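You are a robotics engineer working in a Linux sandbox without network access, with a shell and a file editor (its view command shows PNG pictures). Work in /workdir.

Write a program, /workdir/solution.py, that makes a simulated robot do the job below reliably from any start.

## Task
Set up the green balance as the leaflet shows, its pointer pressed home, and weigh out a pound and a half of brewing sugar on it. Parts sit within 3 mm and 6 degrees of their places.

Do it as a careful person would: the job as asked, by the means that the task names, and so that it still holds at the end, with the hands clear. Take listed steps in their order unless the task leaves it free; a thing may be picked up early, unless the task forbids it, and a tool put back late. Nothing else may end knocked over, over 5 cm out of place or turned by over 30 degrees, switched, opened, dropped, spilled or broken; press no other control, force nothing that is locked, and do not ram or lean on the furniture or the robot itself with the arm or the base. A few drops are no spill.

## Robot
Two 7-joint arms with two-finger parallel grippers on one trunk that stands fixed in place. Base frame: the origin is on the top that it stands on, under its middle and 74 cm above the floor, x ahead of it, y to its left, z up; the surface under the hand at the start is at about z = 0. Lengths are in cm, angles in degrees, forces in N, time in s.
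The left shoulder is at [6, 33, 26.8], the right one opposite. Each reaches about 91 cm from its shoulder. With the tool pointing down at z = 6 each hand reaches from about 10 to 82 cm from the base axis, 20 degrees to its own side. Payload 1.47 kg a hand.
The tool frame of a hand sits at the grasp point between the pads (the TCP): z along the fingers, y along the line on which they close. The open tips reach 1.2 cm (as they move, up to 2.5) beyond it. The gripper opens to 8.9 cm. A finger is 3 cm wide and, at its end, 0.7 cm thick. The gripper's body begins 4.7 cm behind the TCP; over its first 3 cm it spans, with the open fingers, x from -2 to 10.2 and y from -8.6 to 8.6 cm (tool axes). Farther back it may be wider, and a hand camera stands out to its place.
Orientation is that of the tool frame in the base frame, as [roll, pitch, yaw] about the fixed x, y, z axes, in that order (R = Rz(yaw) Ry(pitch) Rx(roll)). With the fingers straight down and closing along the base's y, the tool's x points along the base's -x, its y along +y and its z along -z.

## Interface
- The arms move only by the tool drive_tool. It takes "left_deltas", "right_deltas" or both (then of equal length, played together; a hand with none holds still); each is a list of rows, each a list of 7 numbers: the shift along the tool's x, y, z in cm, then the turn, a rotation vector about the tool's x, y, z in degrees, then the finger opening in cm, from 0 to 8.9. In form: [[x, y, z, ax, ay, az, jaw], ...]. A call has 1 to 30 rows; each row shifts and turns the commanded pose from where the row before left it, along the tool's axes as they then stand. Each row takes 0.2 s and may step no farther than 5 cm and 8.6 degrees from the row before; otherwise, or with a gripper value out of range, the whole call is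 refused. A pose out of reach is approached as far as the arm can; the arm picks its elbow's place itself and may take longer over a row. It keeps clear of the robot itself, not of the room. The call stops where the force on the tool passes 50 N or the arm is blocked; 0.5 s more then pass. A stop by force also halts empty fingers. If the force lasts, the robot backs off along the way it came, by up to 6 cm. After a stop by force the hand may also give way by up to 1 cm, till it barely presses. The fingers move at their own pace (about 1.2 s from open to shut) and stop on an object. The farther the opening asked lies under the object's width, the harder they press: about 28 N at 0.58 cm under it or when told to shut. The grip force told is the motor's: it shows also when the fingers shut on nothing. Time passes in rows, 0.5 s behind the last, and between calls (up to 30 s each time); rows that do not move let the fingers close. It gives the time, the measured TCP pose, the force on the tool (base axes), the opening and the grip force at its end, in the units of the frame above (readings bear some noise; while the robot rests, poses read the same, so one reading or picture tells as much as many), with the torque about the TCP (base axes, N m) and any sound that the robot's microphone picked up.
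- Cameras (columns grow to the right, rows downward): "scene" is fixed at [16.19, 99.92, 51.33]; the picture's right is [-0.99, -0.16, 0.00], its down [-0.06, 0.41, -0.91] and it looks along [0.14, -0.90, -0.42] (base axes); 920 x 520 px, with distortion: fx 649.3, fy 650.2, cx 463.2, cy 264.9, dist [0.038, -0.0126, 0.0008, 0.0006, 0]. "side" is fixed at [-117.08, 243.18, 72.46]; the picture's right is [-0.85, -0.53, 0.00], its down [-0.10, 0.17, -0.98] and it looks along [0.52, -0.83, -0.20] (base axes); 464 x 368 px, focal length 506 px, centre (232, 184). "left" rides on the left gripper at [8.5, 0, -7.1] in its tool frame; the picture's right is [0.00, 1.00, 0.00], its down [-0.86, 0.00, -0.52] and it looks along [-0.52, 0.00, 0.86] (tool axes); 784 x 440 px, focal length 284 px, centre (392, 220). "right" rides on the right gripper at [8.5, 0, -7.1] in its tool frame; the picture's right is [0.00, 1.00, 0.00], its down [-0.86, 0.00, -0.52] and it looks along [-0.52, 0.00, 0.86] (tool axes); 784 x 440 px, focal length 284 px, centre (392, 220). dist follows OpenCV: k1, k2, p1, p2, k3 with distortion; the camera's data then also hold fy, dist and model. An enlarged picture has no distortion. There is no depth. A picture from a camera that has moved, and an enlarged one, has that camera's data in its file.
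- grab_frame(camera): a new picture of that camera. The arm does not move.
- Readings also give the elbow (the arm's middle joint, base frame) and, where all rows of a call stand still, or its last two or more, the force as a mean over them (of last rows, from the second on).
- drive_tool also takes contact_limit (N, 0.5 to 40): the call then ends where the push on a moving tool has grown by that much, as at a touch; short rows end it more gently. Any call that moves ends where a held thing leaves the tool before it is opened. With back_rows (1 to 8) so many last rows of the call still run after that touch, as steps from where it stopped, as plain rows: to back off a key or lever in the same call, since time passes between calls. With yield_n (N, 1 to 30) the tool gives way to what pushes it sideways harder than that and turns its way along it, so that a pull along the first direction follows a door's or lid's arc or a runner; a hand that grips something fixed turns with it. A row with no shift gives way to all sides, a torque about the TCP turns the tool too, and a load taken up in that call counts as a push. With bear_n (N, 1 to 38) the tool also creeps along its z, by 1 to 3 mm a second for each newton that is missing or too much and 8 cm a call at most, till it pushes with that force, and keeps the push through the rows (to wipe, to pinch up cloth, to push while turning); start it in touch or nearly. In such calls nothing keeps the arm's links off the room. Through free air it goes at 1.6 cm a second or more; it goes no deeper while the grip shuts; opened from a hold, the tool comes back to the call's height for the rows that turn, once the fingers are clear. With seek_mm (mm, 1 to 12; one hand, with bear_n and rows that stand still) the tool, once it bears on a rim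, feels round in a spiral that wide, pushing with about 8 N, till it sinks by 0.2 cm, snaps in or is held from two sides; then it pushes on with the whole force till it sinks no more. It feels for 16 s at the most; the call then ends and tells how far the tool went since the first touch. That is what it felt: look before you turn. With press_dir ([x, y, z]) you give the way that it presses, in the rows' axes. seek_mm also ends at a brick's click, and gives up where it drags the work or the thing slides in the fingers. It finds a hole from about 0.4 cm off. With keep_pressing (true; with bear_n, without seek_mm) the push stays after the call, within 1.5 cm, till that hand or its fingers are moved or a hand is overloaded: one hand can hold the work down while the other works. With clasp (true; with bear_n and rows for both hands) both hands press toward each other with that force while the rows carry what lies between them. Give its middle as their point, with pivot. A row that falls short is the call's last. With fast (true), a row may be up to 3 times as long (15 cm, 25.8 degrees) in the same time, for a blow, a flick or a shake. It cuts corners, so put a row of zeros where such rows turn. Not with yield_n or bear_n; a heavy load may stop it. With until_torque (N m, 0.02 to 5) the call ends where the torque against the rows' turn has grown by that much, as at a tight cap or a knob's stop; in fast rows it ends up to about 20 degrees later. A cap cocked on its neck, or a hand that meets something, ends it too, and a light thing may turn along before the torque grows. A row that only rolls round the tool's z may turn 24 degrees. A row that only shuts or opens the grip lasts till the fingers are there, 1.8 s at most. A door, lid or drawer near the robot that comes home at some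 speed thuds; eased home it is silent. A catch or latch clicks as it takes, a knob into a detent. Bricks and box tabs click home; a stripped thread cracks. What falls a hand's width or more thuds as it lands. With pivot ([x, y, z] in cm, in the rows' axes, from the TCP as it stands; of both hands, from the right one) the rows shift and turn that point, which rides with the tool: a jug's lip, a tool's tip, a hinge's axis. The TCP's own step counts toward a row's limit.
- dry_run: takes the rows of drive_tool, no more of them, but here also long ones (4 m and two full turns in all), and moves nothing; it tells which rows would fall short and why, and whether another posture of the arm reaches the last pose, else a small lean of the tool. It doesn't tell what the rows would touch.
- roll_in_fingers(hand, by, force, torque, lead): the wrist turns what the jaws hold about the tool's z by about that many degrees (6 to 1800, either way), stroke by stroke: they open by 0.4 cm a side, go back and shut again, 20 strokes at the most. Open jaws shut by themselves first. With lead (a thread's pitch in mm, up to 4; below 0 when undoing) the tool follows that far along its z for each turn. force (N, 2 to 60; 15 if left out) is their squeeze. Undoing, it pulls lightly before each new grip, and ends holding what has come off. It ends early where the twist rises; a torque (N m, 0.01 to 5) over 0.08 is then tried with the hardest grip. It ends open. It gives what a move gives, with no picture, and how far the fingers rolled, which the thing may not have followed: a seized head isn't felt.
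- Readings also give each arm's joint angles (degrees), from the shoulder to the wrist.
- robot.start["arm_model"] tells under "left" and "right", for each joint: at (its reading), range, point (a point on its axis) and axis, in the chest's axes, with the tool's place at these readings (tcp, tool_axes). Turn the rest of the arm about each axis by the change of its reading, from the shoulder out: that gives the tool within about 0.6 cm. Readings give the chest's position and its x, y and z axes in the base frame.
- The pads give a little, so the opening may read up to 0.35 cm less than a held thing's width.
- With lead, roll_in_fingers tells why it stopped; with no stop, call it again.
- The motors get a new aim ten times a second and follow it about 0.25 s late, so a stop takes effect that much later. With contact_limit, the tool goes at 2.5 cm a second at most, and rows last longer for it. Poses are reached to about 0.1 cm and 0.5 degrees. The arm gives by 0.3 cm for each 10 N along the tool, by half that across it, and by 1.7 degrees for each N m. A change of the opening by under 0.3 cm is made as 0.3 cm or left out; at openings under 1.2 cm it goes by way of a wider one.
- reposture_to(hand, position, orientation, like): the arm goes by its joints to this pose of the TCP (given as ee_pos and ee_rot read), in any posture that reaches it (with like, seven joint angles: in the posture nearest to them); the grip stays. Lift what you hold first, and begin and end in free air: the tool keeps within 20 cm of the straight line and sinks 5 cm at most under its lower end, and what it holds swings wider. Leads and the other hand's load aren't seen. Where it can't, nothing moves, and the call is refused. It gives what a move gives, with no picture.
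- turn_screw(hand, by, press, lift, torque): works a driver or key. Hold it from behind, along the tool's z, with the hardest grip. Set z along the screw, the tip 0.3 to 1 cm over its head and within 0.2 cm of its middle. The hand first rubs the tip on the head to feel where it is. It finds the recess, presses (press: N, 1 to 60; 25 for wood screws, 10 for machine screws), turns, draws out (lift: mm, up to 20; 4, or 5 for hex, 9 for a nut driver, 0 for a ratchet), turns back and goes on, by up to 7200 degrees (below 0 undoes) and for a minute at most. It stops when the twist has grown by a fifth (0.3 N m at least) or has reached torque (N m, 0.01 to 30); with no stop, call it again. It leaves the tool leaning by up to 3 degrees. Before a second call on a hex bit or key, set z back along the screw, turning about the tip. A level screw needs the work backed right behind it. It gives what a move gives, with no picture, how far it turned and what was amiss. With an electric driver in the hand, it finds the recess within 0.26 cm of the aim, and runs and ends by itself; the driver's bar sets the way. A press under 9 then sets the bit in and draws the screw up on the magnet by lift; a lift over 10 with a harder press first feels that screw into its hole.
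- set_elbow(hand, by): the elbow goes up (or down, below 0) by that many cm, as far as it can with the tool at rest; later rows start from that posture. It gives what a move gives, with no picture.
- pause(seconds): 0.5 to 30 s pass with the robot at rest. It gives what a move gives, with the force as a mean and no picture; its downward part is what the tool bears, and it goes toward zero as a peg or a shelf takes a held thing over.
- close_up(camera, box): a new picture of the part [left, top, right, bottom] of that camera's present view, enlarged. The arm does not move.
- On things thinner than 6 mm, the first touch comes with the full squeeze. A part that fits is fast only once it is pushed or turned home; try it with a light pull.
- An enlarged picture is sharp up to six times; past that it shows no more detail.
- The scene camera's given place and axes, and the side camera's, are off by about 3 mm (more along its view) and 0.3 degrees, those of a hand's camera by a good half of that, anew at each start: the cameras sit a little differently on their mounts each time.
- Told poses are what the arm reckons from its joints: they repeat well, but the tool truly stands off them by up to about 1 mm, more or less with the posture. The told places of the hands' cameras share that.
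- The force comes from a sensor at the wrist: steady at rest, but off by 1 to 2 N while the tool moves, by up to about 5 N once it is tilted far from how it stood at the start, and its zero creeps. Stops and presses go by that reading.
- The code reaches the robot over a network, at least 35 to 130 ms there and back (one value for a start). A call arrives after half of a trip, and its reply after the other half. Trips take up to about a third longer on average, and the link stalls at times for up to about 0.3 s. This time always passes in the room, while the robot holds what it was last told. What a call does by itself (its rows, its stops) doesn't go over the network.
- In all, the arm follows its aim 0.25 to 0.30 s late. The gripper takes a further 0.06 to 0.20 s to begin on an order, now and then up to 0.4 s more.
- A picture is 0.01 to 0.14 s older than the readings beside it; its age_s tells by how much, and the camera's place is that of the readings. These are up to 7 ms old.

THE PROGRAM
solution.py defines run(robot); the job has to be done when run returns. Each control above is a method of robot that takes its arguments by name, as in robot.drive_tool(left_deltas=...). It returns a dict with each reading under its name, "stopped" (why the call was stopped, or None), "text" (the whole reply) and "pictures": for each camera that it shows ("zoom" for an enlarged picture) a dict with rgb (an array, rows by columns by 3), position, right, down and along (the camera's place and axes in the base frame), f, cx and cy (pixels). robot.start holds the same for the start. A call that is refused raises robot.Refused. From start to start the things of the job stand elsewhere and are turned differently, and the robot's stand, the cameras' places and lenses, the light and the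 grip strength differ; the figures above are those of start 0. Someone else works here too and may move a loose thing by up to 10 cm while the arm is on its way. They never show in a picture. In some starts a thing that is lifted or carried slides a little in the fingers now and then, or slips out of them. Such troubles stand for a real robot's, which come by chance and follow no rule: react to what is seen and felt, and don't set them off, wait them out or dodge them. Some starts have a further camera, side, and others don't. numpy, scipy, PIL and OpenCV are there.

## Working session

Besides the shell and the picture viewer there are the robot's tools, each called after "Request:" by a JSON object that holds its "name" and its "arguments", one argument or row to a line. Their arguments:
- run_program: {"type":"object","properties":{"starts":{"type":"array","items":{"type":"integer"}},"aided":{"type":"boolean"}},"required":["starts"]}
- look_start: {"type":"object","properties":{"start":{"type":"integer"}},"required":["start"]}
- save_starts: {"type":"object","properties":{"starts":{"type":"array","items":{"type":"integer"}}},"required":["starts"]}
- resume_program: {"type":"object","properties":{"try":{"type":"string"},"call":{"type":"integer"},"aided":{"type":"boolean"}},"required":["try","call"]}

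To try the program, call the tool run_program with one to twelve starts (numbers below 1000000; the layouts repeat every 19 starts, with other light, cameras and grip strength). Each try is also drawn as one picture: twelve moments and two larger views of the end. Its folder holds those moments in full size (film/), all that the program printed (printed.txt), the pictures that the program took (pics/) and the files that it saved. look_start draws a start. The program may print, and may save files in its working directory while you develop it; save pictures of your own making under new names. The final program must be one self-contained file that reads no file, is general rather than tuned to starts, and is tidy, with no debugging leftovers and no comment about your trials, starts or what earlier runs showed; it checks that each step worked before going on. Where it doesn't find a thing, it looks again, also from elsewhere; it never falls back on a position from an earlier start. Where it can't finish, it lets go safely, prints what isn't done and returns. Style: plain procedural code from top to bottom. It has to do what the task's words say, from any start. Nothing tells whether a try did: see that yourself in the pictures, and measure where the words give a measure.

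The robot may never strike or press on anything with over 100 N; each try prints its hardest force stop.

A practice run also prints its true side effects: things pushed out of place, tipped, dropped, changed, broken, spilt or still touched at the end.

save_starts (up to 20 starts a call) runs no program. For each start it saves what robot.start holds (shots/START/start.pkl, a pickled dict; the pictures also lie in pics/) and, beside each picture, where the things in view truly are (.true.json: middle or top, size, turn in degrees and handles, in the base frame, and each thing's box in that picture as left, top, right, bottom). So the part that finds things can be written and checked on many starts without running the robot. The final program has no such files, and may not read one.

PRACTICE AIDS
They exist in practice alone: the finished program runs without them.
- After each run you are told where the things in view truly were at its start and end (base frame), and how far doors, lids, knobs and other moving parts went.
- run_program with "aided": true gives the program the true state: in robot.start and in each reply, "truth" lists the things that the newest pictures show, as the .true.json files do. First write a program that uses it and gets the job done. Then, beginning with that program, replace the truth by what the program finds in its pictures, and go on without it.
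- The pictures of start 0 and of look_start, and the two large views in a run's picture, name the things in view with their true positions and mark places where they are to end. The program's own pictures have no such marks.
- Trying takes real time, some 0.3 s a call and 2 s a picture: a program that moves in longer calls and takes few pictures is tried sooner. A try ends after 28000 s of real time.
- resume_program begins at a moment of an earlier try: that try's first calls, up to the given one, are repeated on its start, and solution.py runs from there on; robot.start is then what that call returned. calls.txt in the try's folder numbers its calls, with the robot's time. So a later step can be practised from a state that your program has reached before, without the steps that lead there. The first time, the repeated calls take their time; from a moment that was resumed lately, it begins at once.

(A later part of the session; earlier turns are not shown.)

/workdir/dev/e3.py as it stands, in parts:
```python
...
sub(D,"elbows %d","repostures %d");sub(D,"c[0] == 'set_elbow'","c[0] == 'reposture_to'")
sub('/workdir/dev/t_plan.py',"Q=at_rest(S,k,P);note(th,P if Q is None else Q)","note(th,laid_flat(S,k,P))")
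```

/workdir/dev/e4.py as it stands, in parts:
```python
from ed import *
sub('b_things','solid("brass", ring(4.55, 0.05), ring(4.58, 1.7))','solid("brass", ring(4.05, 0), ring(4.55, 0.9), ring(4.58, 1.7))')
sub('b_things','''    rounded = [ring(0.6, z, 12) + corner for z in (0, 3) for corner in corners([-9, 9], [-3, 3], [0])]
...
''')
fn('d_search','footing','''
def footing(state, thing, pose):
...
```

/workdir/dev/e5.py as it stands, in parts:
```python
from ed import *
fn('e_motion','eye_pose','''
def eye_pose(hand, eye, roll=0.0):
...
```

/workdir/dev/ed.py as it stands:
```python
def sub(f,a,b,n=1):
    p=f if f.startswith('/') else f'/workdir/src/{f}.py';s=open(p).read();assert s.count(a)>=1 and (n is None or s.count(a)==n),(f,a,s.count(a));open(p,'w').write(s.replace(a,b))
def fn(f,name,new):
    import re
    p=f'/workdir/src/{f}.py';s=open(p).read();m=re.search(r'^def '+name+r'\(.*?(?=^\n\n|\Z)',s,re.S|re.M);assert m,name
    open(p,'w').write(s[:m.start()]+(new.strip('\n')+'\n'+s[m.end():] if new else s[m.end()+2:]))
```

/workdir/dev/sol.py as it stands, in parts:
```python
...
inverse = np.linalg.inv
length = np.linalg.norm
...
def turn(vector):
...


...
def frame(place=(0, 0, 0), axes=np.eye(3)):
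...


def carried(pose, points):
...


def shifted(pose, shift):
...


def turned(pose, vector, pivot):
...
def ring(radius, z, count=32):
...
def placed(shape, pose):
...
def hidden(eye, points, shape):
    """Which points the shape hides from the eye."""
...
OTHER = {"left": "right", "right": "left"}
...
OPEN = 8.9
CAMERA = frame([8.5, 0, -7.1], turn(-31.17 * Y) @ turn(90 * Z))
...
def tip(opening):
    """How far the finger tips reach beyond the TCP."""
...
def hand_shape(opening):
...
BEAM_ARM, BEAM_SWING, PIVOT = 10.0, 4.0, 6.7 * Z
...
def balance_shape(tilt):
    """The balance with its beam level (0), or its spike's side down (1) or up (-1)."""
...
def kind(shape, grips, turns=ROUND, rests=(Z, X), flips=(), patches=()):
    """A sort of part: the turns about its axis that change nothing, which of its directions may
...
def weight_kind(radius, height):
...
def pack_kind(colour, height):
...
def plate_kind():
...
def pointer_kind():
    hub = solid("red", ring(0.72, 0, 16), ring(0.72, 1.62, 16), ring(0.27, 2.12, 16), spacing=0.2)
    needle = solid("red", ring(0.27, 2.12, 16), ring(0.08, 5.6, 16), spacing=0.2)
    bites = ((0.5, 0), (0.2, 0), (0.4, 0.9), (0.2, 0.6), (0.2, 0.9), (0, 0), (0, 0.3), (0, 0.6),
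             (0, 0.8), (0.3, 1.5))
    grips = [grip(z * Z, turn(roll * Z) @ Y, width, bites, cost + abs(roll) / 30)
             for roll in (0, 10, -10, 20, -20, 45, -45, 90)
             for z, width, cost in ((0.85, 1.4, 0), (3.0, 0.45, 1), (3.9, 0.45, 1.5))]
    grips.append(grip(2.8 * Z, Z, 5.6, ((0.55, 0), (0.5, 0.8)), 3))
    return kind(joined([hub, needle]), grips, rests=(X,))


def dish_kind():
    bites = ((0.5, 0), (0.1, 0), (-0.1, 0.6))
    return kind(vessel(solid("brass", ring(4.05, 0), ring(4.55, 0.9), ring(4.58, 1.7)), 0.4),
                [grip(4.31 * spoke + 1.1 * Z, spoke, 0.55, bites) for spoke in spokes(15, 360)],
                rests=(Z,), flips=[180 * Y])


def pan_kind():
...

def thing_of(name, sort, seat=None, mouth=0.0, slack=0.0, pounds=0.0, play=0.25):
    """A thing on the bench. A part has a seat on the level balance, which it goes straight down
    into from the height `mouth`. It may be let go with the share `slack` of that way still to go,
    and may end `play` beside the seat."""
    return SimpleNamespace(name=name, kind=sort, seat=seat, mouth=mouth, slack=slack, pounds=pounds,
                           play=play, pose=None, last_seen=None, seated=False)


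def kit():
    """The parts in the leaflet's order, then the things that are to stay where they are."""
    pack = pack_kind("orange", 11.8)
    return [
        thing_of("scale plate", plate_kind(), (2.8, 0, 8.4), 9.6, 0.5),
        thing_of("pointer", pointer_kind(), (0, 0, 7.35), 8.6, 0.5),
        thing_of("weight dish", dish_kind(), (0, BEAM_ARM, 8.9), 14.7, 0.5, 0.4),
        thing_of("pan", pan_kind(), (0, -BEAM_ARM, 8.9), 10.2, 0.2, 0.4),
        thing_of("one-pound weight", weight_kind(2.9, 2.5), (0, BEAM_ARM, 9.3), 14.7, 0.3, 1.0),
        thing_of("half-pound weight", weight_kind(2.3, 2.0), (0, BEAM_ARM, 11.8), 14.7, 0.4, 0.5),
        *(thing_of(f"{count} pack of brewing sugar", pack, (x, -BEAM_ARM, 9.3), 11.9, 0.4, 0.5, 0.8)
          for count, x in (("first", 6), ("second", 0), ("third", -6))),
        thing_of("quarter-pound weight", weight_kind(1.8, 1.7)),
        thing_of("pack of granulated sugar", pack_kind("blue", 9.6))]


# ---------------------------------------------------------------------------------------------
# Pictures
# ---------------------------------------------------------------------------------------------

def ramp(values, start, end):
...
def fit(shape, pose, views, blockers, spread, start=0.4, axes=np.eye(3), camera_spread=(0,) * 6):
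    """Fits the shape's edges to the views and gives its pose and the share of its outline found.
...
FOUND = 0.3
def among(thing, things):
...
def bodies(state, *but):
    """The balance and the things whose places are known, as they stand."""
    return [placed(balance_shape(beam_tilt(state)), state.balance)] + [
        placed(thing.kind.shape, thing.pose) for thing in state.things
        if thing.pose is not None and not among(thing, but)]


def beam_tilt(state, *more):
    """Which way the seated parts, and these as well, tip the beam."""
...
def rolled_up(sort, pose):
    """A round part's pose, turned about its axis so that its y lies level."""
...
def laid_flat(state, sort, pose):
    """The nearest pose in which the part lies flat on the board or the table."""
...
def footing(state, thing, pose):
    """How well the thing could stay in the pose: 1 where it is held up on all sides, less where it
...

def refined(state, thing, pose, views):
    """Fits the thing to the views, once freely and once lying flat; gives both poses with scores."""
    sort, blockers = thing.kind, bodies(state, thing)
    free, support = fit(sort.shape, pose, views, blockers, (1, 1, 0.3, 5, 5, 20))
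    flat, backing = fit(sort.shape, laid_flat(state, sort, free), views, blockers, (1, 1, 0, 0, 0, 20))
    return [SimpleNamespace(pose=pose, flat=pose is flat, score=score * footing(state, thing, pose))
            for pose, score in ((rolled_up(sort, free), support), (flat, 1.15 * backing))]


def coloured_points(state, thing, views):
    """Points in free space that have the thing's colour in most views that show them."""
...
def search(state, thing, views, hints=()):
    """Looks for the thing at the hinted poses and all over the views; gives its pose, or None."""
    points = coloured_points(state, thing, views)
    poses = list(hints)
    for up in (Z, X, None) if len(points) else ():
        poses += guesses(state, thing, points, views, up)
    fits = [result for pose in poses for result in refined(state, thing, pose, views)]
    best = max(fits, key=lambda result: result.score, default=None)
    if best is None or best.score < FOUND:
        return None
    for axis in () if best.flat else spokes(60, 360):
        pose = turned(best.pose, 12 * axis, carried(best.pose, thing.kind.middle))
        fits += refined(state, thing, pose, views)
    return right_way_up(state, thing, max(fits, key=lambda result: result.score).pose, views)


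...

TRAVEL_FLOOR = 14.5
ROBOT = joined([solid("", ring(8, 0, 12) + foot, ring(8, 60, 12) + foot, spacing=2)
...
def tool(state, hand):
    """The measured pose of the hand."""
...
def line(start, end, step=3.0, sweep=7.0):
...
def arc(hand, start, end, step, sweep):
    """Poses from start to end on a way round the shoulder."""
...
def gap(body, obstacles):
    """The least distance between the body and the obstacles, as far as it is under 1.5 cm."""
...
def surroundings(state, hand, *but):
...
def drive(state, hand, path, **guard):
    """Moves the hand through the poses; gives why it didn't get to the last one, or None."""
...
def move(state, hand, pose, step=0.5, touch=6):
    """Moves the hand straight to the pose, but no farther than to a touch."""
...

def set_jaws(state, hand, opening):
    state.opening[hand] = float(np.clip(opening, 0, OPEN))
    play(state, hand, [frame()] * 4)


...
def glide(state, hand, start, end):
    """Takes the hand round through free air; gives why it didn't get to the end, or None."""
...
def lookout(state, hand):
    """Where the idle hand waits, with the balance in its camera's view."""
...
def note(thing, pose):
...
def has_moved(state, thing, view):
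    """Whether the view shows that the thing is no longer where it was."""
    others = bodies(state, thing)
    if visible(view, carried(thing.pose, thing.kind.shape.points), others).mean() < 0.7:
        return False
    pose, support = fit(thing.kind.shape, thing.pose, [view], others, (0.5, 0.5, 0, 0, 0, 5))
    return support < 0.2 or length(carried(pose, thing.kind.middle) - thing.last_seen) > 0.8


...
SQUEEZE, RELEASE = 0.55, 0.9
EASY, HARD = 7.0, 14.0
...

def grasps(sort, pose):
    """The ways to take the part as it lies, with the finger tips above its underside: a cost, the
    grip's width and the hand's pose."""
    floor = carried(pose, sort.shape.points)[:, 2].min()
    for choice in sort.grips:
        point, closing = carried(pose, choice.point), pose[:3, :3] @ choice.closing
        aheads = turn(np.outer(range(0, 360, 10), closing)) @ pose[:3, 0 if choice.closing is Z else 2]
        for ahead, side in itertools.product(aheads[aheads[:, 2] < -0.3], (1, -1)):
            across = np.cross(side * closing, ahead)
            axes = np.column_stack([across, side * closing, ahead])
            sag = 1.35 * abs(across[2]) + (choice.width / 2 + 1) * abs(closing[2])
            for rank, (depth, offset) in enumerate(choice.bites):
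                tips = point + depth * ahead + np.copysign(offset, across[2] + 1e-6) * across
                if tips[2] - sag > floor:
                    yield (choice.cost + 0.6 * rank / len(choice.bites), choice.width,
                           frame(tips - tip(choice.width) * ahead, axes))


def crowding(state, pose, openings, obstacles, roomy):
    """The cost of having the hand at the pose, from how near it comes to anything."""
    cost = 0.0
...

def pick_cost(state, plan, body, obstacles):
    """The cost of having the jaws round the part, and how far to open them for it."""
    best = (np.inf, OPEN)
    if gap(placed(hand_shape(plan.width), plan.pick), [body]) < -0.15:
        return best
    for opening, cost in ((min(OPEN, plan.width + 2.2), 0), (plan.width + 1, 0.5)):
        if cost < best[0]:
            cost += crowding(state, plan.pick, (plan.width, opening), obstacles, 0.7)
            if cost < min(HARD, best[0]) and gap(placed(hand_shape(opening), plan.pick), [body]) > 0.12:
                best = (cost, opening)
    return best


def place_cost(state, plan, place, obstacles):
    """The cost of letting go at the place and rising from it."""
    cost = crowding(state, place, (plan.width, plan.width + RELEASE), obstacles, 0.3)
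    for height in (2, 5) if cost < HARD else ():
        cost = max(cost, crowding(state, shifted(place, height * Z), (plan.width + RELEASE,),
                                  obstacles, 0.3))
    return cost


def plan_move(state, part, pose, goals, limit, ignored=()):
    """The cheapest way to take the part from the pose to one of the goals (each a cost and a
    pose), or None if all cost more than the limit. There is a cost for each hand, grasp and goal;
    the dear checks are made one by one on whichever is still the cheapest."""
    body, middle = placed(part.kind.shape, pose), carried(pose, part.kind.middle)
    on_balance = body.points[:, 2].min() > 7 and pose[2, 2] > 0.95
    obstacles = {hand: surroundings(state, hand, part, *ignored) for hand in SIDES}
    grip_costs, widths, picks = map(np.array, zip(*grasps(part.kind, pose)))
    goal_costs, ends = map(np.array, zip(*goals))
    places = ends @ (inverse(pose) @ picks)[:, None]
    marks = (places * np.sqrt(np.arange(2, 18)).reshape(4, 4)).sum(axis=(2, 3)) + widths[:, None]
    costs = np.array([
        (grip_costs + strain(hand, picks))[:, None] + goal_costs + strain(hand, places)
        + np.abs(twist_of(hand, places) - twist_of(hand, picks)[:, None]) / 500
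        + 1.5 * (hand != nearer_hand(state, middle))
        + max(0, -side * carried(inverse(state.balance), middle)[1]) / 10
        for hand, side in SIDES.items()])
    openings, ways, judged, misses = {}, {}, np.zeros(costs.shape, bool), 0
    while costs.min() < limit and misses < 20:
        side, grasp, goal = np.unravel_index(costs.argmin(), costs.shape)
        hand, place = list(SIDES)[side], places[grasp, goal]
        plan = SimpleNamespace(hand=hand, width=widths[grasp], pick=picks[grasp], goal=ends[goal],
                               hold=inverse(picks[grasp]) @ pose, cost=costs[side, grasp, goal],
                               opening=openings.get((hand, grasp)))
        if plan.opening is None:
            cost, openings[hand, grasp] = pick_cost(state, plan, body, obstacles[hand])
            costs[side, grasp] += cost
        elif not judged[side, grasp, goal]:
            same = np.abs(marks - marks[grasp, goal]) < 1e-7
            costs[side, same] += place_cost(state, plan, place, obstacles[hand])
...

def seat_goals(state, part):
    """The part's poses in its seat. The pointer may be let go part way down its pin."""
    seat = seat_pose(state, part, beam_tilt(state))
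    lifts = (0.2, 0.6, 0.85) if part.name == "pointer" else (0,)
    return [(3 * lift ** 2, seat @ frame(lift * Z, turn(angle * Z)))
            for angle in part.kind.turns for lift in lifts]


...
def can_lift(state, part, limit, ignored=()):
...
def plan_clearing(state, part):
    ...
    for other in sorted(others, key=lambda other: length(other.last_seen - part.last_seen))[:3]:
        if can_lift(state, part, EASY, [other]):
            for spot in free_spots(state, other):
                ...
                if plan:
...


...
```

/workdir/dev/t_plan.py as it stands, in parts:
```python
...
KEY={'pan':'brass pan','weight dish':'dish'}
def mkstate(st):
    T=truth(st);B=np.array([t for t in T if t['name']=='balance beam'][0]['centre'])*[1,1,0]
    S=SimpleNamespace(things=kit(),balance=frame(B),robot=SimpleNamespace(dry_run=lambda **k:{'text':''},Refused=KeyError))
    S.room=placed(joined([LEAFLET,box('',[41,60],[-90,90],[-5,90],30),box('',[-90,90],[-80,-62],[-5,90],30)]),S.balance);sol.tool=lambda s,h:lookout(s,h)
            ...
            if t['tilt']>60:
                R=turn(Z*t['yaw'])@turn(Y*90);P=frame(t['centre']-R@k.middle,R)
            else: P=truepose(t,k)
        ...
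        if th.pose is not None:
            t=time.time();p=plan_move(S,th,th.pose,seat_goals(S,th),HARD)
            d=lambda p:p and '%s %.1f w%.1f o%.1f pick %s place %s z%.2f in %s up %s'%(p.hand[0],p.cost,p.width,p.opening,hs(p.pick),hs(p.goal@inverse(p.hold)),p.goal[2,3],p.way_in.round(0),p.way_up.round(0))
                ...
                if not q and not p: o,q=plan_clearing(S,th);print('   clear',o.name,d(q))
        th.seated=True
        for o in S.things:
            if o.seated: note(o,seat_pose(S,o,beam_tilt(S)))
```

View /workdir/runs/012_start53/film.png

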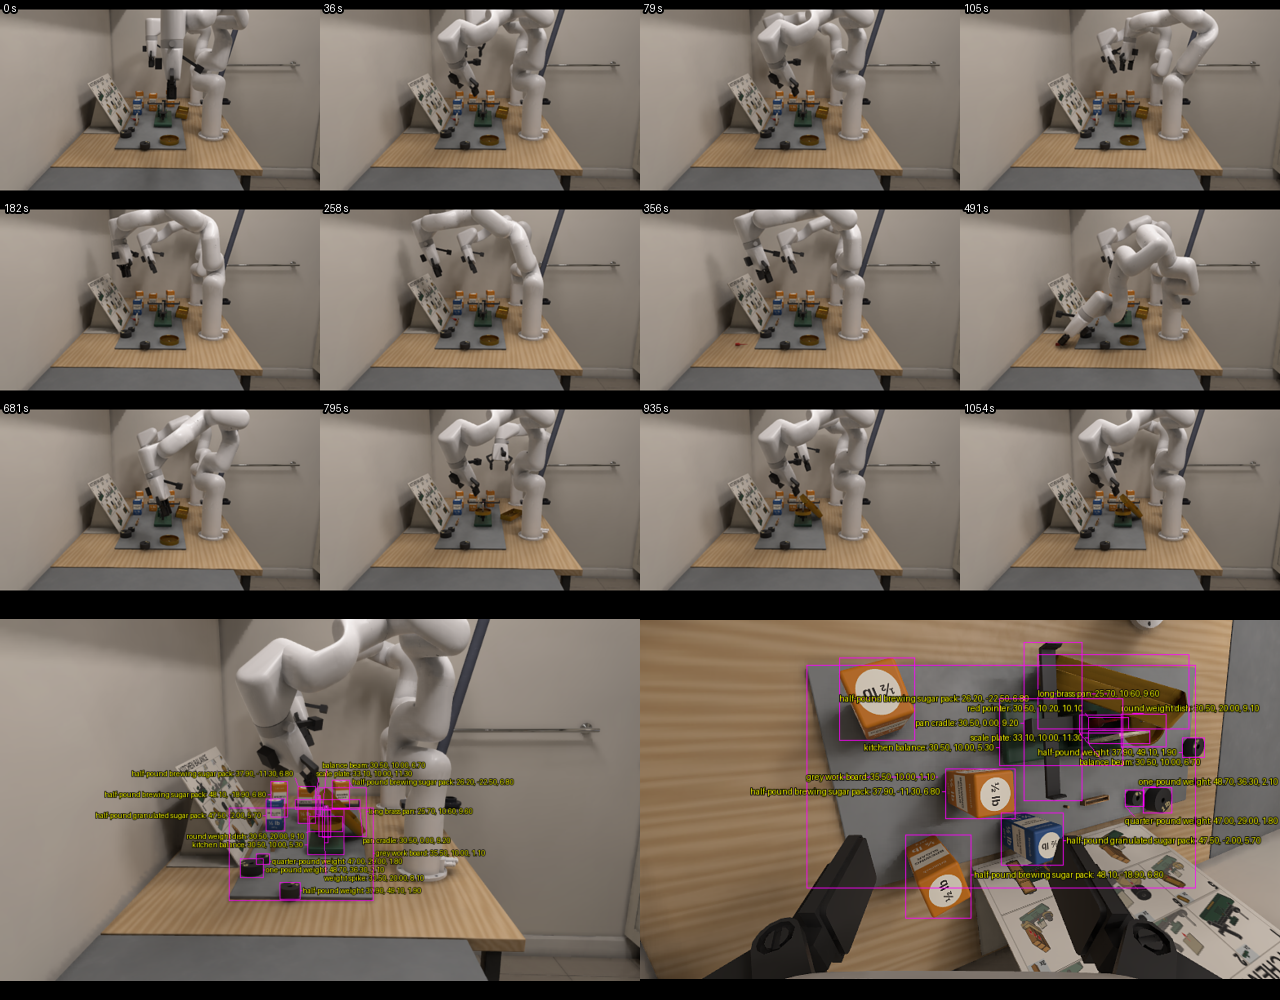

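```bash
cd /workdir/runs; for s in 50 55 52 45 39; do echo "=== $s"; grep -E "==|FAILED|FELL|MOVED|False|None|RSTOP|thud|seat_error (1|2|i|0\.[6-9])|lower short (0\.[4-9]|[1-9])" 012_start$s/log.txt | grep -v "plan" | cut -c1-130; done; du -sh /workdir/runs; df -h /workdir | tail -1
```

```text
=== 50
[137] == scale plate True t=251
[149]  MOVED? quarter-pound weight 0.48
[209] == pointer True t=366
[220] == press True
[288] == weight dish True t=512
[337] == pan True t=599
[366]  pick False 0.65 [-0.03  0.01  0.  ] w 7.99 0.1
[431] == one-pound weight True t=755
[483] == half-pound weight True t=841
[535] == first pack of brewing sugar True t=925
[593] == second pack of brewing sugar True t=1019
[684]    RSTOP right [42.22, -19.55, 34.97] stopped (right hand): the held thing left the tool; the commanded pose is now the meas
[684]  put_down FAILED
[820] == third pack of brewing sugar True t=1402
=== 55
[101]  put_down FAILED
[128]  MOVED? quarter-pound weight 0.44
[158]  pick False 0.92 [-0.04  0.01  0.  ] w 8.23 0.2
[176]  MOVED? quarter-pound weight 0.45
[292] == scale plate True t=487
[345] == pointer True t=576
[355] == press True
[423] == weight dish True t=712
[473] == pan True t=794
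[542] == one-pound weight True t=905
[572]  pick False 0.79 [-0.   -0.06  0.  ] w 6.76 0.1
[648] == half-pound weight True t=1069
[701] == first pack of brewing sugar True t=1151
[759] == second pack of brewing sugar True t=1242
[889] == third pack of brewing sugar True t=1448
=== 52
[126] == scale plate True t=232
[169]  lower short 0.93 of 1.05 F [-0.4, 0.2, 0.7] off [ 0.03 -0.02]
[192] == pointer True t=335
[203] == press True
[239]  pick False 0.71 [-0.04  0.    0.  ] w 2.81 0.0
[275]  pick False 0.63 [ 0.02 -0.01  0.  ] w 2.81 0.0
[303]  put_down FAILED
[343]  pick False 0.65 [ 0.01 -0.01  0.  ] w 2.81 0.0
[371]  pick False 0.65 [ 0.02 -0.03  0.  ] w 2.81 0.0
[400]  pick False 0.62 [-0.   -0.01  0.  ] w 2.81 0.0
[428]  pick False 0.63 [-0.  0.  0.] w 2.81 0.1
[463]  lower short 3.96 of 6.50 F [-0.2, -0.5, 0.5] off [-0.05 -0.  ]
[464]  put_down FAILED
[534] == weight dish True t=923
[592] == pan True t=1014
[655] == one-pound weight True t=1113
[683]    STOP left [35.0, 41.61, 18.81] F [-0.1, -0.2, 0.2] w 4.03 row 8 (left the held thing left the tool; the co thud 
[683]  put_down FAILED
[751] == half-pound weight True t=1267
[813] == first pack of brewing sugar True t=1359
[867] == second pack of brewing sugar True t=1443
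[918] == third pack of brewing sugar True t=1524
=== 45
[126] == scale plate True t=226
[138]  MOVED? one-pound weight 0.31
[176]  lower short 0.94 of 1.05 F [-0.9, -0.2, -0.1] off [ 0.03 -0.02]
[183]  lower short 0.94 of 1.05 F [-0.8, -0.1, 0.0] off [-0.03  0.01]
[190]  lower short 0.84 of 1.05 F [-0.9, -0.5, -0.7] off [0.02 0.03]
[197]  lower short 1.01 of 1.05 F [-1.1, -0.5, -0.1] off [-0.01 -0.05]
[204]  lower short 1.00 of 1.05 F [-1.2, -0.6, -0.1] off [0.04 0.01]
[211]  lower short 0.99 of 1.05 F [-1.0, -0.3, 0.2] off [ 0.02 -0.07]
[212]  put_down FAILED
[243]  MOVED? quarter-pound weight 0.37
[298] == pointer True t=485
[308] == press True
[368] == weight dish True t=617
[418] == pan True t=694
[485] == one-pound weight True t=799
[549] == half-pound weight True t=894
[613] == first pack of brewing sugar True t=987
[667] == second pack of brewing sugar True t=1071
[726] == third pack of brewing sugar True t=1161
=== 39
[86]  search scale plate None sup [0.16 0.07] TRUE [([45.5, 12.5, 3.8], 0)] 1s
[146]  seat_error 1.06 0.56 0.48 0.53 0.82 0.82 [ 0.01 -0.02 -0.53] [33.32  4.66 10.77] tilt 3 yaw 0 err [ 0.02 -0.34 -0.53] true 
[195]  seat_error 0.95 0.58 0.49 0.54 0.82 0.82 [ 0.05 -0.04 -0.48] [33.36  4.64 10.82] tilt 3 yaw 0 err [ 0.06 -0.36 -0.48] true 
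[195] == scale plate True t=344
[324] == pointer True t=575
[336] == press True
[378]  lower short 2.75 of 6.50 F [-4.3, -1.3, -1.6] off [-0.2  -0.08]
[392] == weight dish True t=700
[442] == pan True t=783
[505] == one-pound weight True t=888
[568] == half-pound weight True t=986
[632] == first pack of brewing sugar True t=1088
[690] == second pack of brewing sugar True t=1184
[742] == third pack of brewing sugar True t=1268
2.7G	/workdir/runs
/dev/vda        252G  4.5G   77G   6% /
```

```bash
cd /workdir/runs; awk '/== press/,/== weight dish/' 012_start52/log.txt | cut -c1-200; echo; sed -n '16,21p' 012_start55/log.txt | cut -c1-200; echo;  awk '/== scale/,/== pointer/' 012_start45/log.txt | grep -v "STOP\|lower" | cut -c1-200
```

```text
[203] == press True
[218]  search weight dish [19.64 29.24  2.14] tilt 6 yaw 5 sup [0.73 0.78] err [-0.16 -0.06  0.34] true tilt 0 yaw -39.0 3s
[220]  plan weight dish 0s left cost 0.8 w 0.6 open 2.8 pick [23.36 31.04  5.02] lean 18@-70 cam 127 place [34.28  8.14 12.24] lean 20@-105 cam 75 goal [30.33 10.04  8.9 ] in [0. 0. 4.] up [0. 0. 4.]
[237]    STOP left [23.68, 31.01, 5.36] F [-0.7, -0.4, 2.0] w 0.0 row 3 (left the held thing left the tool; the co  
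[239]  pick False 0.71 [-0.04  0.    0.  ] w 2.81 0.0
[259]  search weight dish [20.03 28.95  2.07] tilt 5 yaw -2 sup [0.74 0.82] err [-0.17 -0.05  0.27] true tilt 0 yaw -34.0 3s
[261]  plan weight dish 0s left cost 0.7 w 0.6 open 2.8 pick [21.1  24.84  5.06] lean 15@18 cam -167 place [30.65  5.73 12.63] lean 20@0 cam -180 goal [30.33 10.04  8.9 ] in [0. 0. 4.] up [0. 0. 4.]
[273]    STOP left [21.4, 24.89, 8.95] F [-0.5, -0.4, 1.1] w 0.0 row 9 (left the held thing left the tool; the co  
[275]  pick False 0.63 [ 0.02 -0.01  0.  ] w 2.81 0.0
[288]  search weight dish [20.76 28.6   2.02] tilt 5 yaw -8 sup [0.79 0.81] err [-0.14  0.    0.22] true tilt 0 yaw -42.0 3s
[290]  plan weight dish 0s left cost 0.7 w 0.6 open 2.8 pick [21.39 24.4   5.01] lean 16@12 cam -173 place [29.53  5.79 12.63] lean 20@-15 cam 165 goal [30.33 10.04  8.9 ] in [0. 0. 4.] up [0. 0. 4.]
[302]  pick True 0.65 [0.01 0.   0.  ] w 0.32 25.3
[303]    STOP left [21.57, 24.47, 13.89] F [-0.1, -0.8, 0.7] w 0.0 row 3 (left the held thing left the tool; the co  
[303]  put_down FAILED
[318]  search weight dish [21.49 27.33  2.03] tilt 4 yaw -4 sup [0.81 0.84] err [-0.21 -0.07  0.23] true tilt 0 yaw -49.0 3s
[329]  search weight dish [21.49 27.33  2.1 ] tilt 5 yaw -19 sup [0.71 0.82] err [-0.21 -0.07  0.3 ] true tilt 0 yaw -49.0 4s
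[331]  plan weight dish 0s left cost 0.7 w 0.6 open 2.8 pick [22.37 23.24  5.19] lean 16@20 cam -170 place [30.65  5.73 12.63] lean 20@0 cam -180 goal [30.33 10.04  8.9 ] in [0. 0. 4.] up [0. 0. 4.]
[343]  pick False 0.65 [ 0.01 -0.01  0.  ] w 2.81 0.0
[355]  search weight dish [21.52 27.35  2.06] tilt 5 yaw -11 sup [0.74 0.82] err [-0.18  0.05  0.26] true tilt 0 yaw -49.0 4s
[357]  plan weight dish 0s left cost 0.7 w 0.6 open 2.8 pick [21.86 23.12  5.05] lean 15@8 cam -177 place [29.53  5.79 12.63] lean 20@-15 cam 165 goal [30.33 10.04  8.9 ] in [0. 0. 4.] up [0. 0. 4.]
[369]    STOP left [21.95, 23.11, 9.08] F [-0.2, -0.7, 0.3] w 0.0 row 10 (left the held thing left the tool; the c  
[371]  pick False 0.65 [ 0.02 -0.03  0.  ] w 2.81 0.0
[384]  search weight dish [22.   26.75  2.1 ] tilt 4 yaw -11 sup [0.68 0.81] err [-0.2  -0.05  0.3 ] true tilt 0 yaw -53.0 3s
[386]  plan weight dish 0s left cost 0.7 w 0.6 open 2.8 pick [22.38 22.51  5.08] lean 16@8 cam -177 place [29.53  5.79 12.63] lean 20@-15 cam 165 goal [30.33 10.04  8.9 ] in [0. 0. 4.] up [0. 0. 4.]
[398]    STOP left [22.64, 22.58, 8.42] F [0.0, -0.5, 0.4] w 0.0 row 8 (left the held thing left the tool; the co  
[400]  pick False 0.62 [-0.   -0.01  0.  ] w 2.81 0.0
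[412]  search weight dish [22.8  26.33  2.05] tilt 5 yaw -9 sup [0.78 0.84] err [-0.2  -0.07  0.25] true tilt 0 yaw -62.0 2s
[414]  plan weight dish 0s left cost 0.7 w 0.6 open 2.8 pick [23.33 22.11  5.05] lean 15@11 cam -174 place [29.53  5.79 12.63] lean 20@-15 cam 165 goal [30.33 10.04  8.9 ] in [0. 0. 4.] up [0. 0. 4.]
[426]    STOP left [23.52, 22.17, 8.74] F [-0.3, -0.6, 0.7] w 0.0 row 9 (left the held thing left the tool; the co  
[428]  pick False 0.63 [-0.  0.  0.] w 2.81 0.1
[440]  search weight dish [23.56 26.06  2.03] tilt 5 yaw 14 sup [0.79 0.84] err [-0.24 -0.04  0.23] true tilt 0 yaw -71.0 2s
[442]  plan weight dish 1s left cost 0.7 w 0.6 open 2.8 pick [24.65 21.89  4.93] lean 15@14 cam -166 place [30.65  5.73 12.63] lean 20@0 cam -180 goal [30.33 10.04  8.9 ] in [0. 0. 4.] up [0. 0. 4.]
[454]  pick True 0.62 [0.05 0.06 0.  ] w 0.32 25.0
[459]  hold 0.35 0.40 0.05 0.15 shift [0. 0. 0.] [ 0. -0.  0.] err [-1.    0.66  2.25] true tilt 26 yaw -97.0
[463]    STOP left [30.78, 5.78, 15.9] F [-0.2, -0.5, 0.5] w 0.0 row 17 (left the held thing left the tool; the c  
[463]  lower short 3.96 of 6.50 F [-0.2, -0.5, 0.5] off [-0.05 -0.  ]
[464]  put_down FAILED
[478]  search weight dish [36.62 11.86  2.88] tilt 17 yaw 178 sup [0.23 0.64] err [-0.18  0.06 -0.62] true tilt 23 yaw -100.0 3s
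[487]  search weight dish [36.69 11.87  3.54] tilt 24 yaw 179 sup [0.   0.68] err [-0.11  0.07  0.04] true tilt 23 yaw -100.0 3s
[489]  plan weight dish 2s left cost 0.9 w 0.6 open 2.8 pick [36.84  7.55  6.15] lean 4@-1 cam -1 place [28.43  6.08 12.24] lean 20@165 cam -15 goal [30.33 10.04  8.9 ] in [0. 0. 4.] up [ 0. -0.  5.]
[504]  pick True 0.92 [-0.   -0.02  0.  ] w 0.58 26.6
[509]  hold 0.49 0.52 0.62 0.62 shift [-0.36 -0.05 -0.15] [ 0.  -2.7  0. ] err [-0.2   0.13  0.02] true tilt 2 yaw -112.0
[513]    STOP left [28.95, 5.99, 15.72] F [1.4, -0.1, -1.4] w 0.47 row 17 (left changed by as much as was asked; th  
[514]    STOP left [28.93, 5.96, 13.66] F [3.3, 0.0, -1.5] w 0.47 row 10 (left changed by as much as was asked; th  
[515]  lower short 0.12 of 6.50 F [3.0, -0.8, 0.8] off [ 0.05 -0.04]
[534]  seat_error 0.42 0.44 0.46 0.54 0.76 0.76 [-0.1  -0.02  0.11] [30.22 10.01  9.16] tilt 0 yaw 2 err [-0.18  0.01  0.06] true tilt 0 yaw -110.0
[534] == weight dish True t=923

[85]  search scale plate [45.54 17.74  3.85] tilt 1 yaw 180 sup [0.18 0.86] err [0.04 0.24 0.05] true tilt 0 yaw -90.0 2s
[87]  plan scale plate 0s left cost 0.0 w 0.4 open 2.6 pick [45.52 17.76  6.22] lean 1@129 cam -90 place [33.3  10.25 13.68] lean 0@-90 cam -90 goal [33.3  10.25  8.4 ] in [0. 0. 4.] up [0. 0. 4.]
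[100]  pick True 0.85 [-0.02 -0.02  0.  ] w 0.4 25.5
[101]    STOP left [45.44, 17.53, 19.79] F [0.1, 0.1, -0.1] w 0.0 row 6 (left the held thing left the tool; the co  
[101]  put_down FAILED
[117]  search scale plate [42.59 17.87  2.48] tilt 87 yaw 178 sup [0.47 0.81] err [0.09 0.27 0.08] true tilt 88 yaw -91.0 3s

[126] == scale plate True t=226
[137]  search pointer [39.01 17.46  1.63] tilt 90 yaw 105 sup [0.81 0.65] err [ 0.01 -0.54  0.03] true tilt 89 yaw -163.0 1s
[138]  MOVED? one-pound weight 0.31
[150]  search one-pound we [31.14 30.51  2.15] tilt 0 yaw 139 sup [0.86 0.75] err [ 0.04 -0.49  0.05] true tilt 0 yaw 61.0 2s
[151]  plan pointer 2s left cost 3.9 w 0.5 open 2.7 pick [38.76 18.4   3.96] lean 40@105 cam -75 place [29.89  2.24 11.33] lean 50@-105 cam -105 goal [30.49  4.49  7.55] in [0. 0. 4.] up [0. 0. 4.]
[164]  pick True 0.80 [-0.04  0.1   0.  ] w 0.4 25.7
[172]  hold 0.44 0.43 0.49 0.49 shift [-0.12 -0.02  0.02] [ 0.2 -1.  -0.2] err [-0.08 -0.46 -0.  ] true tilt 1 yaw -133.0
[179]  hold 0.42 0.42 0.50 0.51 shift [-0.   -0.01  0.08] [ 0.1 -0.4 -0.1] err [-0.03 -0.38 -0.01] true tilt 1 yaw -133.0
[186]  hold 0.42 0.44 0.58 0.58 shift [-0.04  0.01  0.08] [-0.1 -1.   0.1] err [ 0.   -0.34 -0.08] true tilt 1 yaw -133.0
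[193]  hold 0.41 0.44 0.55 0.55 shift [-0.06 -0.03  0.05] [ 0.1 -0.4 -0.1] err [ 0.09 -0.24 -0.04] true tilt 0 yaw -134.0
[200]  hold 0.44 0.43 0.59 0.58 shift [-0.02 -0.01  0.09] [-0.3 -0.   0.3] err [ 0.06 -0.12 -0.01] true tilt 1 yaw -134.0
[207]  hold 0.42 0.46 0.73 0.73 shift [-0.05 -0.02  0.06] [-0.2 -0.3  0.2] err [ 0.12 -0.1  -0.03] true tilt 1 yaw -134.0
[212]  put_down FAILED
[221]  hold 0.52 0.41 0.79 0.79 shift [ 0.26  0.01 -0.29] [-0.2  2.3  0.2] err [ 0.03 -0.48 -0.07] true tilt 91 yaw -168.0
[242]  search pointer [38.94 17.34  1.63] tilt 90 yaw 105 sup [0.81 0.65] err [ 0.04 -0.56  0.03] true tilt 89 yaw -164.0 1s
[243]  MOVED? quarter-pound weight 0.37
[254]  search quarter-poun [47.07 23.49  1.75] tilt 0 yaw 130 sup [0.9 0.8] err [ 0.07 -0.51 -0.05] true tilt 0 yaw -90.0 1s
[255]  plan pointer 1s left cost 4.0 w 0.5 open 2.7 pick [38.69 18.28  3.96] lean 40@105 cam -75 place [29.89  2.24 11.33] lean 50@-105 cam -105 goal [30.49  4.49  7.55] in [0. 0. 4.] up [0. 0. 4.]
[269]  pick True 0.79 [-0.06  0.12  0.  ] w 0.4 26.0
[277]  hold 0.44 0.42 0.55 0.54 shift [-0.11 -0.02  0.01] [ 0.1 -1.5 -0.1] err [-0.08 -0.52  0.09] true tilt 1 yaw -132.0
[298]  seat_error 0.25 0.60 0.54 0.54 0.71 0.71 [-0.03  0.05  0.13] [30.46  4.54 10.28] tilt 0 yaw -0 err [-0.04 -0.56  0.08] true tilt 0 yaw -132.0
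[298] == pointer True t=485
```

```bash
cd /workdir/dev && cp -r ../src ../src_bak1 && cat > e6.py <<'E'
from ed import *
# ---- kit
fn('b_things','grip','''
def grip(point, closing, width, bites, cost=0.0, skew=0.0):
    """Where a part may be taken. The jaws close along `closing`, and in closing may turn the part
    by `skew` about its x. A bite tells how far their tips go past the point, and how far off the
    pads' middle it lies. Earlier bites are better."""
    return SimpleNamespace(point=np.array(point, float), closing=closing, width=width,
                           bites=bites, cost=cost, skew=skew)
''')
sub('b_things','''    grips.append(grip(2.8 * Z, Z''','''    grips += [grip(z * Z, Y, width, bites[:4], 2 + abs(skew) / 20, skew)
              for skew in (20, -20, 40, -40) for z, width in ((0.85, 1.4), (3.9, 0.45))]
    grips.append(grip(2.8 * Z, Z''')
sub('b_things','bites = ((0.5, 0), (0.1, 0), (-0.1, 0.6))','bites = ((0.5, 0), (0.1, 0), (0.1, 0.6))')
sub('b_things','ring(4.05, 0), ring(4.55, 0.9)','ring(4.2, 0), ring(4.55, 0.65)')
fn('b_things','thing_of','''
def seat_of(place, mouth, slack, pounds=0.0, play=0.25, lifts=(0,), approach=(0, 0, 0)):
    """A part's place on the level balance. The part comes in from `approach` beside it and goes
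    straight down from the height `mouth`. It is let go one of the `lifts` above the place, or
    where it sticks with under the share `slack` of its way to go; it may end `play` off."""
    return SimpleNamespace(place=np.array(place), mouth=mouth, slack=slack, pounds=pounds,
                           play=play, lifts=lifts, approach=np.array(approach))


def thing_of(name, sort, seat=None):
    return SimpleNamespace(name=name, kind=sort, seat=seat, pose=None, last_seen=None,
                           seated=False, tries=0)
''')
fn('b_things','kit','''
def kit():
    """The parts in the leaflet's order, then the things that are to stay where they are."""
    pack = pack_kind("orange", 11.8)
    return [
        thing_of("scale plate", plate_kind(), seat_of((2.8, 0, 8.4), 9.6, 0.5)),
        thing_of("pointer", pointer_kind(), seat_of((0, 0, 7.35), 8.6, 0.5, lifts=(0.2, 0.6, 0.8))),
        thing_of("weight dish", dish_kind(),
                 seat_of((0, BEAM_ARM, 8.9), 14.7, 0.6, 0.4, 0.3, lifts=(0, 0.35, 0.7))),
        thing_of("pan", pan_kind(), seat_of((0, -BEAM_ARM, 8.9), 10.2, 0.2, 0.4)),
        thing_of("one-pound weight", weight_kind(2.9, 2.5),
                 seat_of((0, BEAM_ARM, 9.3), 14.7, 0.3, 1.0, 0.4)),
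        thing_of("half-pound weight", weight_kind(2.3, 2.0),
                 seat_of((0, BEAM_ARM, 11.8), 14.7, 0.4, 0.5, 0.4)),
        *(thing_of(f"{count} pack of brewing sugar", pack,
                   seat_of((x, -BEAM_ARM, 9.3), 11.9, 0.4, 0.5, 0.8, approach=(-1, -7.5, 0)))
          for count, x in (("first", 6), ("second", 0), ("third", -6))),
        thing_of("quarter-pound weight", weight_kind(1.8, 1.7)),
        thing_of("pack of granulated sugar", pack_kind("blue", 9.6))]
''')
# ---- search
sub('d_search','balance_shape(beam_tilt(state))','balance_shape(state.tilt)')
fn('d_search','beam_tilt','''
def tilt_with(state, *more):
    """Which way the seated parts, and these as well, tip the beam."""
    loads = [thing.seat.pounds * thing.seat.place[1] for thing in state.things
             if thing.seated or among(thing, more)]
    return int(np.sign(round(sum(loads), 3)))
''')
fn('d_search','seat_pose','''
def seat_rise(part, tilt):
    return -tilt * part.seat.place[1] * np.sin(np.radians(BEAM_SWING)) * Z


def seat_pose(state, part):
    return state.balance @ frame(part.seat.place + seat_rise(part, state.tilt))


def tip_beam(state, tilt):
    """Notes the beam's tilt; the seated parts go with it."""
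    for part in state.things:
        if part.seated:
            part.pose = shifted(part.pose, seat_rise(part, tilt - state.tilt))
    state.tilt = tilt
''')
fn('d_search','refined','''
def refined(state, thing, pose, views):
    """Fits the thing to the views, once freely and once lying flat, which is the likelier."""
    sort, blockers = thing.kind, bodies(state, thing)
    free, support = fit(sort.shape, pose, views, blockers, (1, 1, 0.3, 5, 5, 20))
    flat, backing = fit(sort.shape, laid_flat(state, sort, free), views, blockers, (1, 1, 0, 0, 0, 20))
    return [SimpleNamespace(pose=pose, flat=pose is flat,
                            score=(share > FOUND) * share * odds * footing(state, thing, pose))
            for pose, share, odds in ((rolled_up(sort, free), support, 1), (flat, backing, 1.35))]
''')
sub('d_search','best.score < FOUND','best.score == 0')
sub('f_look','balance_shape(beam_tilt(state))','balance_shape(state.tilt)')
sub('f_look','pose, support = fit(thing.kind.shape, thing.pose, [view], others, (0.5, 0.5, 0, 0, 0, 5))\n    return support < 0.2 or length(carried(pose, thing.kind.middle) - thing.last_seen) > 0.8',
 'return fit(thing.kind.shape, thing.pose, [view], others, (0.1, 0.1, 0, 0, 0, 2), 0.2)[1] < 0.2')
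# ---- motion
sub('e_motion','TRAVEL_FLOOR = 14.5','LOW_FLOOR, HIGH_FLOOR = 3.5, 14.5')
fn('e_motion','travel','''
def at_height(pose, height):
    return shifted(pose, (height - pose[2, 3]) * Z)


def clear_height(moving, pose, obstacles, floor):
    """How low the pose may come down from above with the moving shape well clear of everything."""
    lowest = np.ceil(floor + pose[2, 3] - carried(pose, moving.points)[:, 2].min())
    for height in lowest + np.arange(24, -1, -2):
        if gap(placed(moving, at_height(pose, height)), obstacles) < 1.3:
            return min(height + 2, 40)
    return lowest


def travel(state, hand, end, opening=OPEN, load=None):
    """Takes the hand up, over everything and gently down to the end. A load is carried no higher
    than it must be, as long as the places of all other things are known."""
    moving, start, obstacles = load or hand_shape(opening), tool(state, hand), surroundings(state, hand)
    low = load and sum(thing.pose is None for thing in state.things) == 1
    poses = [start, *arc(hand, start, at_height(end, start[2, 3]), 2.5, 12)[:-1], end]
    needs = [clear_height(moving, pose, obstacles, LOW_FLOOR if low else HIGH_FLOOR) for pose in poses]
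    needs[0], needs[-1] = max(needs[0], start[2, 3]), max(needs[-1], end[2, 3])
    heights = [min(max(needs[:leg + 2]), max(needs[leg:])) if low else max(needs)
               for leg in range(len(poses) - 1)]
    for height, legs in itertools.groupby(range(len(heights)), key=heights.__getitem__):
        legs = list(legs)
        first, last = at_height(poses[legs[0]], height), at_height(poses[legs[-1] + 1], height)
        stopped = change_height(state, hand, first)
        if not load and opening != state.opening[hand]:
            set_jaws(state, hand, opening)
        stopped = stopped or glide(state, hand, first, last)
        if stopped:
            return stopped
    return change_height(state, hand, end)
''')
sub('e_motion','def set_jaws(','''def change_height(state, hand, pose):
    """Takes the hand briskly up, or gently down, to the pose."""
    climb = (pose - tool(state, hand))[2, 3]
    if climb > 0.3:
        return drive(state, hand, line(tool(state, hand), pose, 2))
    return move(state, hand, pose) if climb < -0.3 else None


def set_jaws(''')
# ---- planning
fn('g_plan','grasps','''
def grasps(sort, pose):
    """The ways to take the part as it lies, with the finger tips above its underside: a cost, the
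    grip's width, the hand's pose and the part's pose in the hand."""
    floor = carried(pose, sort.shape.points)[:, 2].min()
    for choice in sort.grips:
        held = pose @ turned(frame(), choice.skew * X, choice.point)
        point, closing = carried(held, choice.point), held[:3, :3] @ choice.closing
        aheads = turn(np.outer(range(0, 360, 10), closing)) @ held[:3, 0 if choice.closing is Z else 2]
        for ahead, side in itertools.product(aheads[aheads[:, 2] < -0.3], (1, -1)):
            across = np.cross(side * closing, ahead)
            axes = np.column_stack([across, side * closing, ahead])
            sag = 1.35 * abs(across[2]) + (choice.width / 2 + 1) * abs(closing[2])
            for rank, (depth, offset) in enumerate(choice.bites):
                tips = point + depth * ahead + np.copysign(offset, across[2] + 1e-6) * across
                if tips[2] - sag > floor:
                    pick = frame(tips - tip(choice.width) * ahead, axes)
                    yield (choice.cost + 1.5 * rank / len(choice.bites), choice.width, pick,
                           inverse(pick) @ held)
''')
fn('g_plan','pick_cost','''
def pick_cost(state, part, plan, body, obstacles):
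    """The cost of having the jaws round the part's body, and how far to open them for it."""
    best = (np.inf, OPEN)
    if gap(hand_shape(plan.width), [placed(part.kind.shape, plan.hold)]) < -0.15:
        return best
    for margin, cost in ((2.2, 0), (1, 0.5), (3.4, 1)):
        opening = min(OPEN, plan.width + margin)
        if cost < best[0] and gap(placed(hand_shape(opening), plan.pick), [body]) > 0.12:
            cost += crowding(state, plan.pick, (plan.width, opening), obstacles, 0.7)
            best = min(best, (cost, opening))
    return best
''')
fn('g_plan','place_cost','''
def place_cost(state, plan, place, obstacles):
    """The cost of letting go at the place and rising from it, and of hiding the part's foot from
    the other hand's camera there."""
    cost = crowding(state, place, (plan.width, plan.width + RELEASE), obstacles, 0.3)
    for height in (2, 5) if cost < HARD else ():
        cost = max(cost, crowding(state, shifted(place, height * Z), (plan.width + RELEASE,),
                                  obstacles, 0.3))
    if cost < HARD and plan.goal[2, 3] > PIVOT[2]:
        eye = (inverse(place) @ lookout(state, OTHER[plan.hand]) @ CAMERA)[:3, 3]
        cost += 2 * hidden(eye, carried(plan.hold, ring(0.7, 0.5, 6)), hand_shape(plan.width)).mean()
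    return cost
''')
sub('g_plan','grip_costs, widths, picks = map','grip_costs, widths, picks, holds = map')
sub('g_plan','(inverse(pose) @ picks)[:, None]','inverse(holds)[:, None]')
sub('g_plan','hold=inverse(picks[grasp]) @ pose, cost=costs[side, grasp, goal],\n                               opening=openings.get((hand, grasp)))','hold=holds[grasp], cost=costs[side, grasp, goal], depth=0.6, slack=0.9,\n                               approach=np.zeros(3), opening=openings.get((hand, grasp)))')
sub('g_plan','pick_cost(state, plan, body, obstacles[hand])','pick_cost(state, part, plan, body, obstacles[hand])')
fn('g_plan','seat_goals','''
def seat_goals(state, part):
    """The poses in which the part may be let go at its seat."""
    depth = part.seat.mouth - part.seat.place[2]
    return [(4 * (lift / depth) ** 2, seat_pose(state, part) @ frame(lift * Z, turn(angle * Z)))
            for angle in part.kind.turns for lift in part.seat.lifts]
''')
sub('g_plan','if can_lift(state, part, EASY, [other]):','if can_lift(state, part, HARD, [other]):')
T='/workdir/dev/t_plan.py'
sub(T,"R=turn(Z*t['yaw'])@","R=turn(Z*(t['yaw']-90*(key=='pointer')))@")
sub(T,"things=kit(),","things=kit(),tilt=0,")
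sub(T,"""        th.seated=True
        for o in S.things:
            if o.seated: note(o,seat_pose(S,o,beam_tilt(S)))""","""        th.seated=True;note(th,seat_pose(S,th));tip_beam(S,tilt_with(S))""")
sub(T,"def mkstate","def mkstate",1)
E
python e6.py && (timeout 560 python t_plan.py 0 1 2 3 4 5 6 7 8 9 > p1.txt 2>&1 & timeout 560 python t_plan.py 10 11 12 13 14 15 16 17 18 > p2.txt 2>&1; wait; cat p1.txt p2.txt | cut -c1-170)
```

```text
== 0
pointer 5s None
   relay 11s None None
   clear pointer None
half-pound 1s l 3.8 w4.6 o6.8 pick lean 40@97 cam -83 place lean 40@60 cam -120 z11.10 in [0. 0. 4.] up [0. 0. 4.]
third pack 0s None
   relay 0s r 4.8 w5.3 o7.5 pick lean 20@-27 cam -27 place lean 70@-135 cam 45 z0.00 in [0. 0. 4.] up [0. 0. 4.] [ 58.5 -31.    0. ]
== 1
pointer 4s None
   relay 17s r 11.2 w0.5 o1.4 pick lean 28@-168 cam -38 place lean 28@43 cam 173 z1.63 in [0. 0. 4.] up [0. 0. 4.] [ 49.3  -29.     1.63]
== 2
pointer 8s None
   relay 3s l 0.0 w1.4 o3.6 pick lean 0@-81 cam -27 place lean 0@-90 cam -0 z0.73 in [0. 0. 4.] up [0. 0. 4.] [54.3  42.    0.73]
== 3
pointer 12s l 6.3 w0.5 o2.7 pick lean 30@-125 cam -125 place lean 60@-135 cam 45 z7.55 in [0. 0. 4.] up [0. 0. 4.]
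pan 0s r 1.5 w7.4 o8.9 pick lean 0@-180 cam 180 place lean 0@-180 cam 180 z9.60 in [0. 0. 4.] up [0. 0. 4.]
== 4
pointer 1s l 4.6 w0.5 o2.7 pick lean 40@-137 cam -137 place lean 50@165 cam -15 z7.55 in [0. 0. 4.] up [0. 0. 4.]
== 5
pointer 5s None
   relay 4s r 3.2 w1.4 o2.4 pick lean 14@23 cam 156 place lean 14@-135 cam -2 z0.73 in [0. 0. 4.] up [0. 0. 4.] [ 61.3  -42.     0.73]
== 6
pointer 7s l 12.3 w0.5 o1.4 pick lean 28@91 cam -39 place lean 70@-160 cam -160 z7.55 in [-0.  2.  4.] up [0. 0. 4.]
   relay 10s r 1.7 w1.4 o3.6 pick lean 0@149 cam 134 place lean 0@-135 cam 135 z0.73 in [0. 0. 4.] up [0. 0. 4.] [ 60.48 -40.98   0.73]
== 7
pointer 2s l 4.6 w0.5 o2.7 pick lean 40@107 cam -73 place lean 50@165 cam 165 z7.55 in [0. 0. 4.] up [0. 0. 4.]
== 8
pointer 2s l 4.3 w0.5 o2.7 pick lean 50@103 cam -77 place lean 40@-165 cam -165 z7.55 in [0. 0. 4.] up [0. 0. 4.]
== 9
pointer 2s r 5.1 w0.5 o2.7 pick lean 20@111 cam 111 place lean 70@-120 cam 60 z7.55 in [0. 0. 4.] up [0. 0. 4.]
== 10
pointer 5s None
   relay 4s r 1.4 w1.4 o2.4 pick lean 0@-48 cam 136 place lean 0@-90 cam -0 z0.73 in [0. 0. 4.] up [0. 0. 4.] [ 54.3  -32.     0.73]
pan 0s r 2.1 w0.4 o2.6 pick lean 10@-1 cam 179 place lean 10@-0 cam 180 z9.60 in [0. 0. 4.] up [0. 0. 4.]
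== 11
pointer 1s l 4.3 w0.5 o2.7 pick lean 40@5 cam -175 place lean 50@165 cam 165 z7.55 in [0. 0. 4.] up [0. 0. 4.]
== 12
pointer 5s l 7.4 w0.5 o2.7 pick lean 20@20 cam -160 place lean 70@180 cam 180 z7.55 in [0. 0. 4.] up [0. 0. 4.]
   relay 2s l 0.6 w1.4 o3.6 pick lean 0@11 cam -160 place lean 0@-90 cam -0 z0.73 in [0. 0. 4.] up [0. 0. 4.] [59.3  47.    0.73]
third pack 0s None
   relay 0s r 3.6 w5.3 o7.5 pick lean 20@165 cam -15 place lean 70@60 cam 60 z0.00 in [0. 0. 4.] up [0. 0. 4.] [ 42.5 -33.    0. ]
== 13
pointer 2s r 6.6 w0.5 o2.7 pick lean 30@125 cam 125 place lean 60@-105 cam 75 z7.55 in [0. 0. 4.] up [0. 0. 4.]
== 14
pointer 1s l 4.4 w0.5 o2.7 pick lean 40@74 cam 74 place lean 50@150 cam -30 z7.55 in [0. 0. 4.] up [0. 0. 4.]
== 15
pointer 11s l 6.3 w0.5 o2.7 pick lean 41@-158 cam 42 place lean 50@175 cam 175 z7.55 in [0. 0. 4.] up [0. 0. 4.]
pan 0s r 2.6 w0.4 o2.6 pick lean 0@82 cam 82 place lean 0@-0 cam 0 z9.60 in [0. 0. 4.] up [0. 0. 4.]
== 16
pointer 5s None
   relay 36s r 9.8 w1.4 o3.6 pick lean 50@-138 cam 42 place lean 50@-135 cam 45 z0.73 in [-3. -3.  3.] up [0. 0. 4.] [ 58.48 -32.02   0.73]
== 17
pointer 5s r 9.6 w0.5 o2.7 pick lean 22@162 cam 12 place lean 70@160 cam 160 z7.55 in [0. 0. 4.] up [0. 0. 4.]
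   relay 3s l 1.5 w1.4 o3.6 pick lean 10@8 cam 8 place lean 10@-0 cam 0 z0.73 in [0. 0. 4.] up [0. 0. 4.] [59.3  42.    0.73]
third pack 0s None
   relay 0s r 3.0 w5.3 o7.5 pick lean 20@-35 cam -35 place lean 70@135 cam -45 z0.00 in [0. 0. 4.] up [0. 0. 4.] [ 42.5 -38.    0. ]
== 18
pointer 3s r 6.6 w0.5 o2.7 pick lean 22@84 cam 114 place lean 70@160 cam -20 z7.55 in [0. 0. 4.] up [0. 2. 5.]
third pack 0s r 3.9 w5.3 o7.5 pick lean 70@111 cam -69 place lean 20@-0 cam -0 z10.00 in [0. 0. 4.] up [0. 0. 4.]
```

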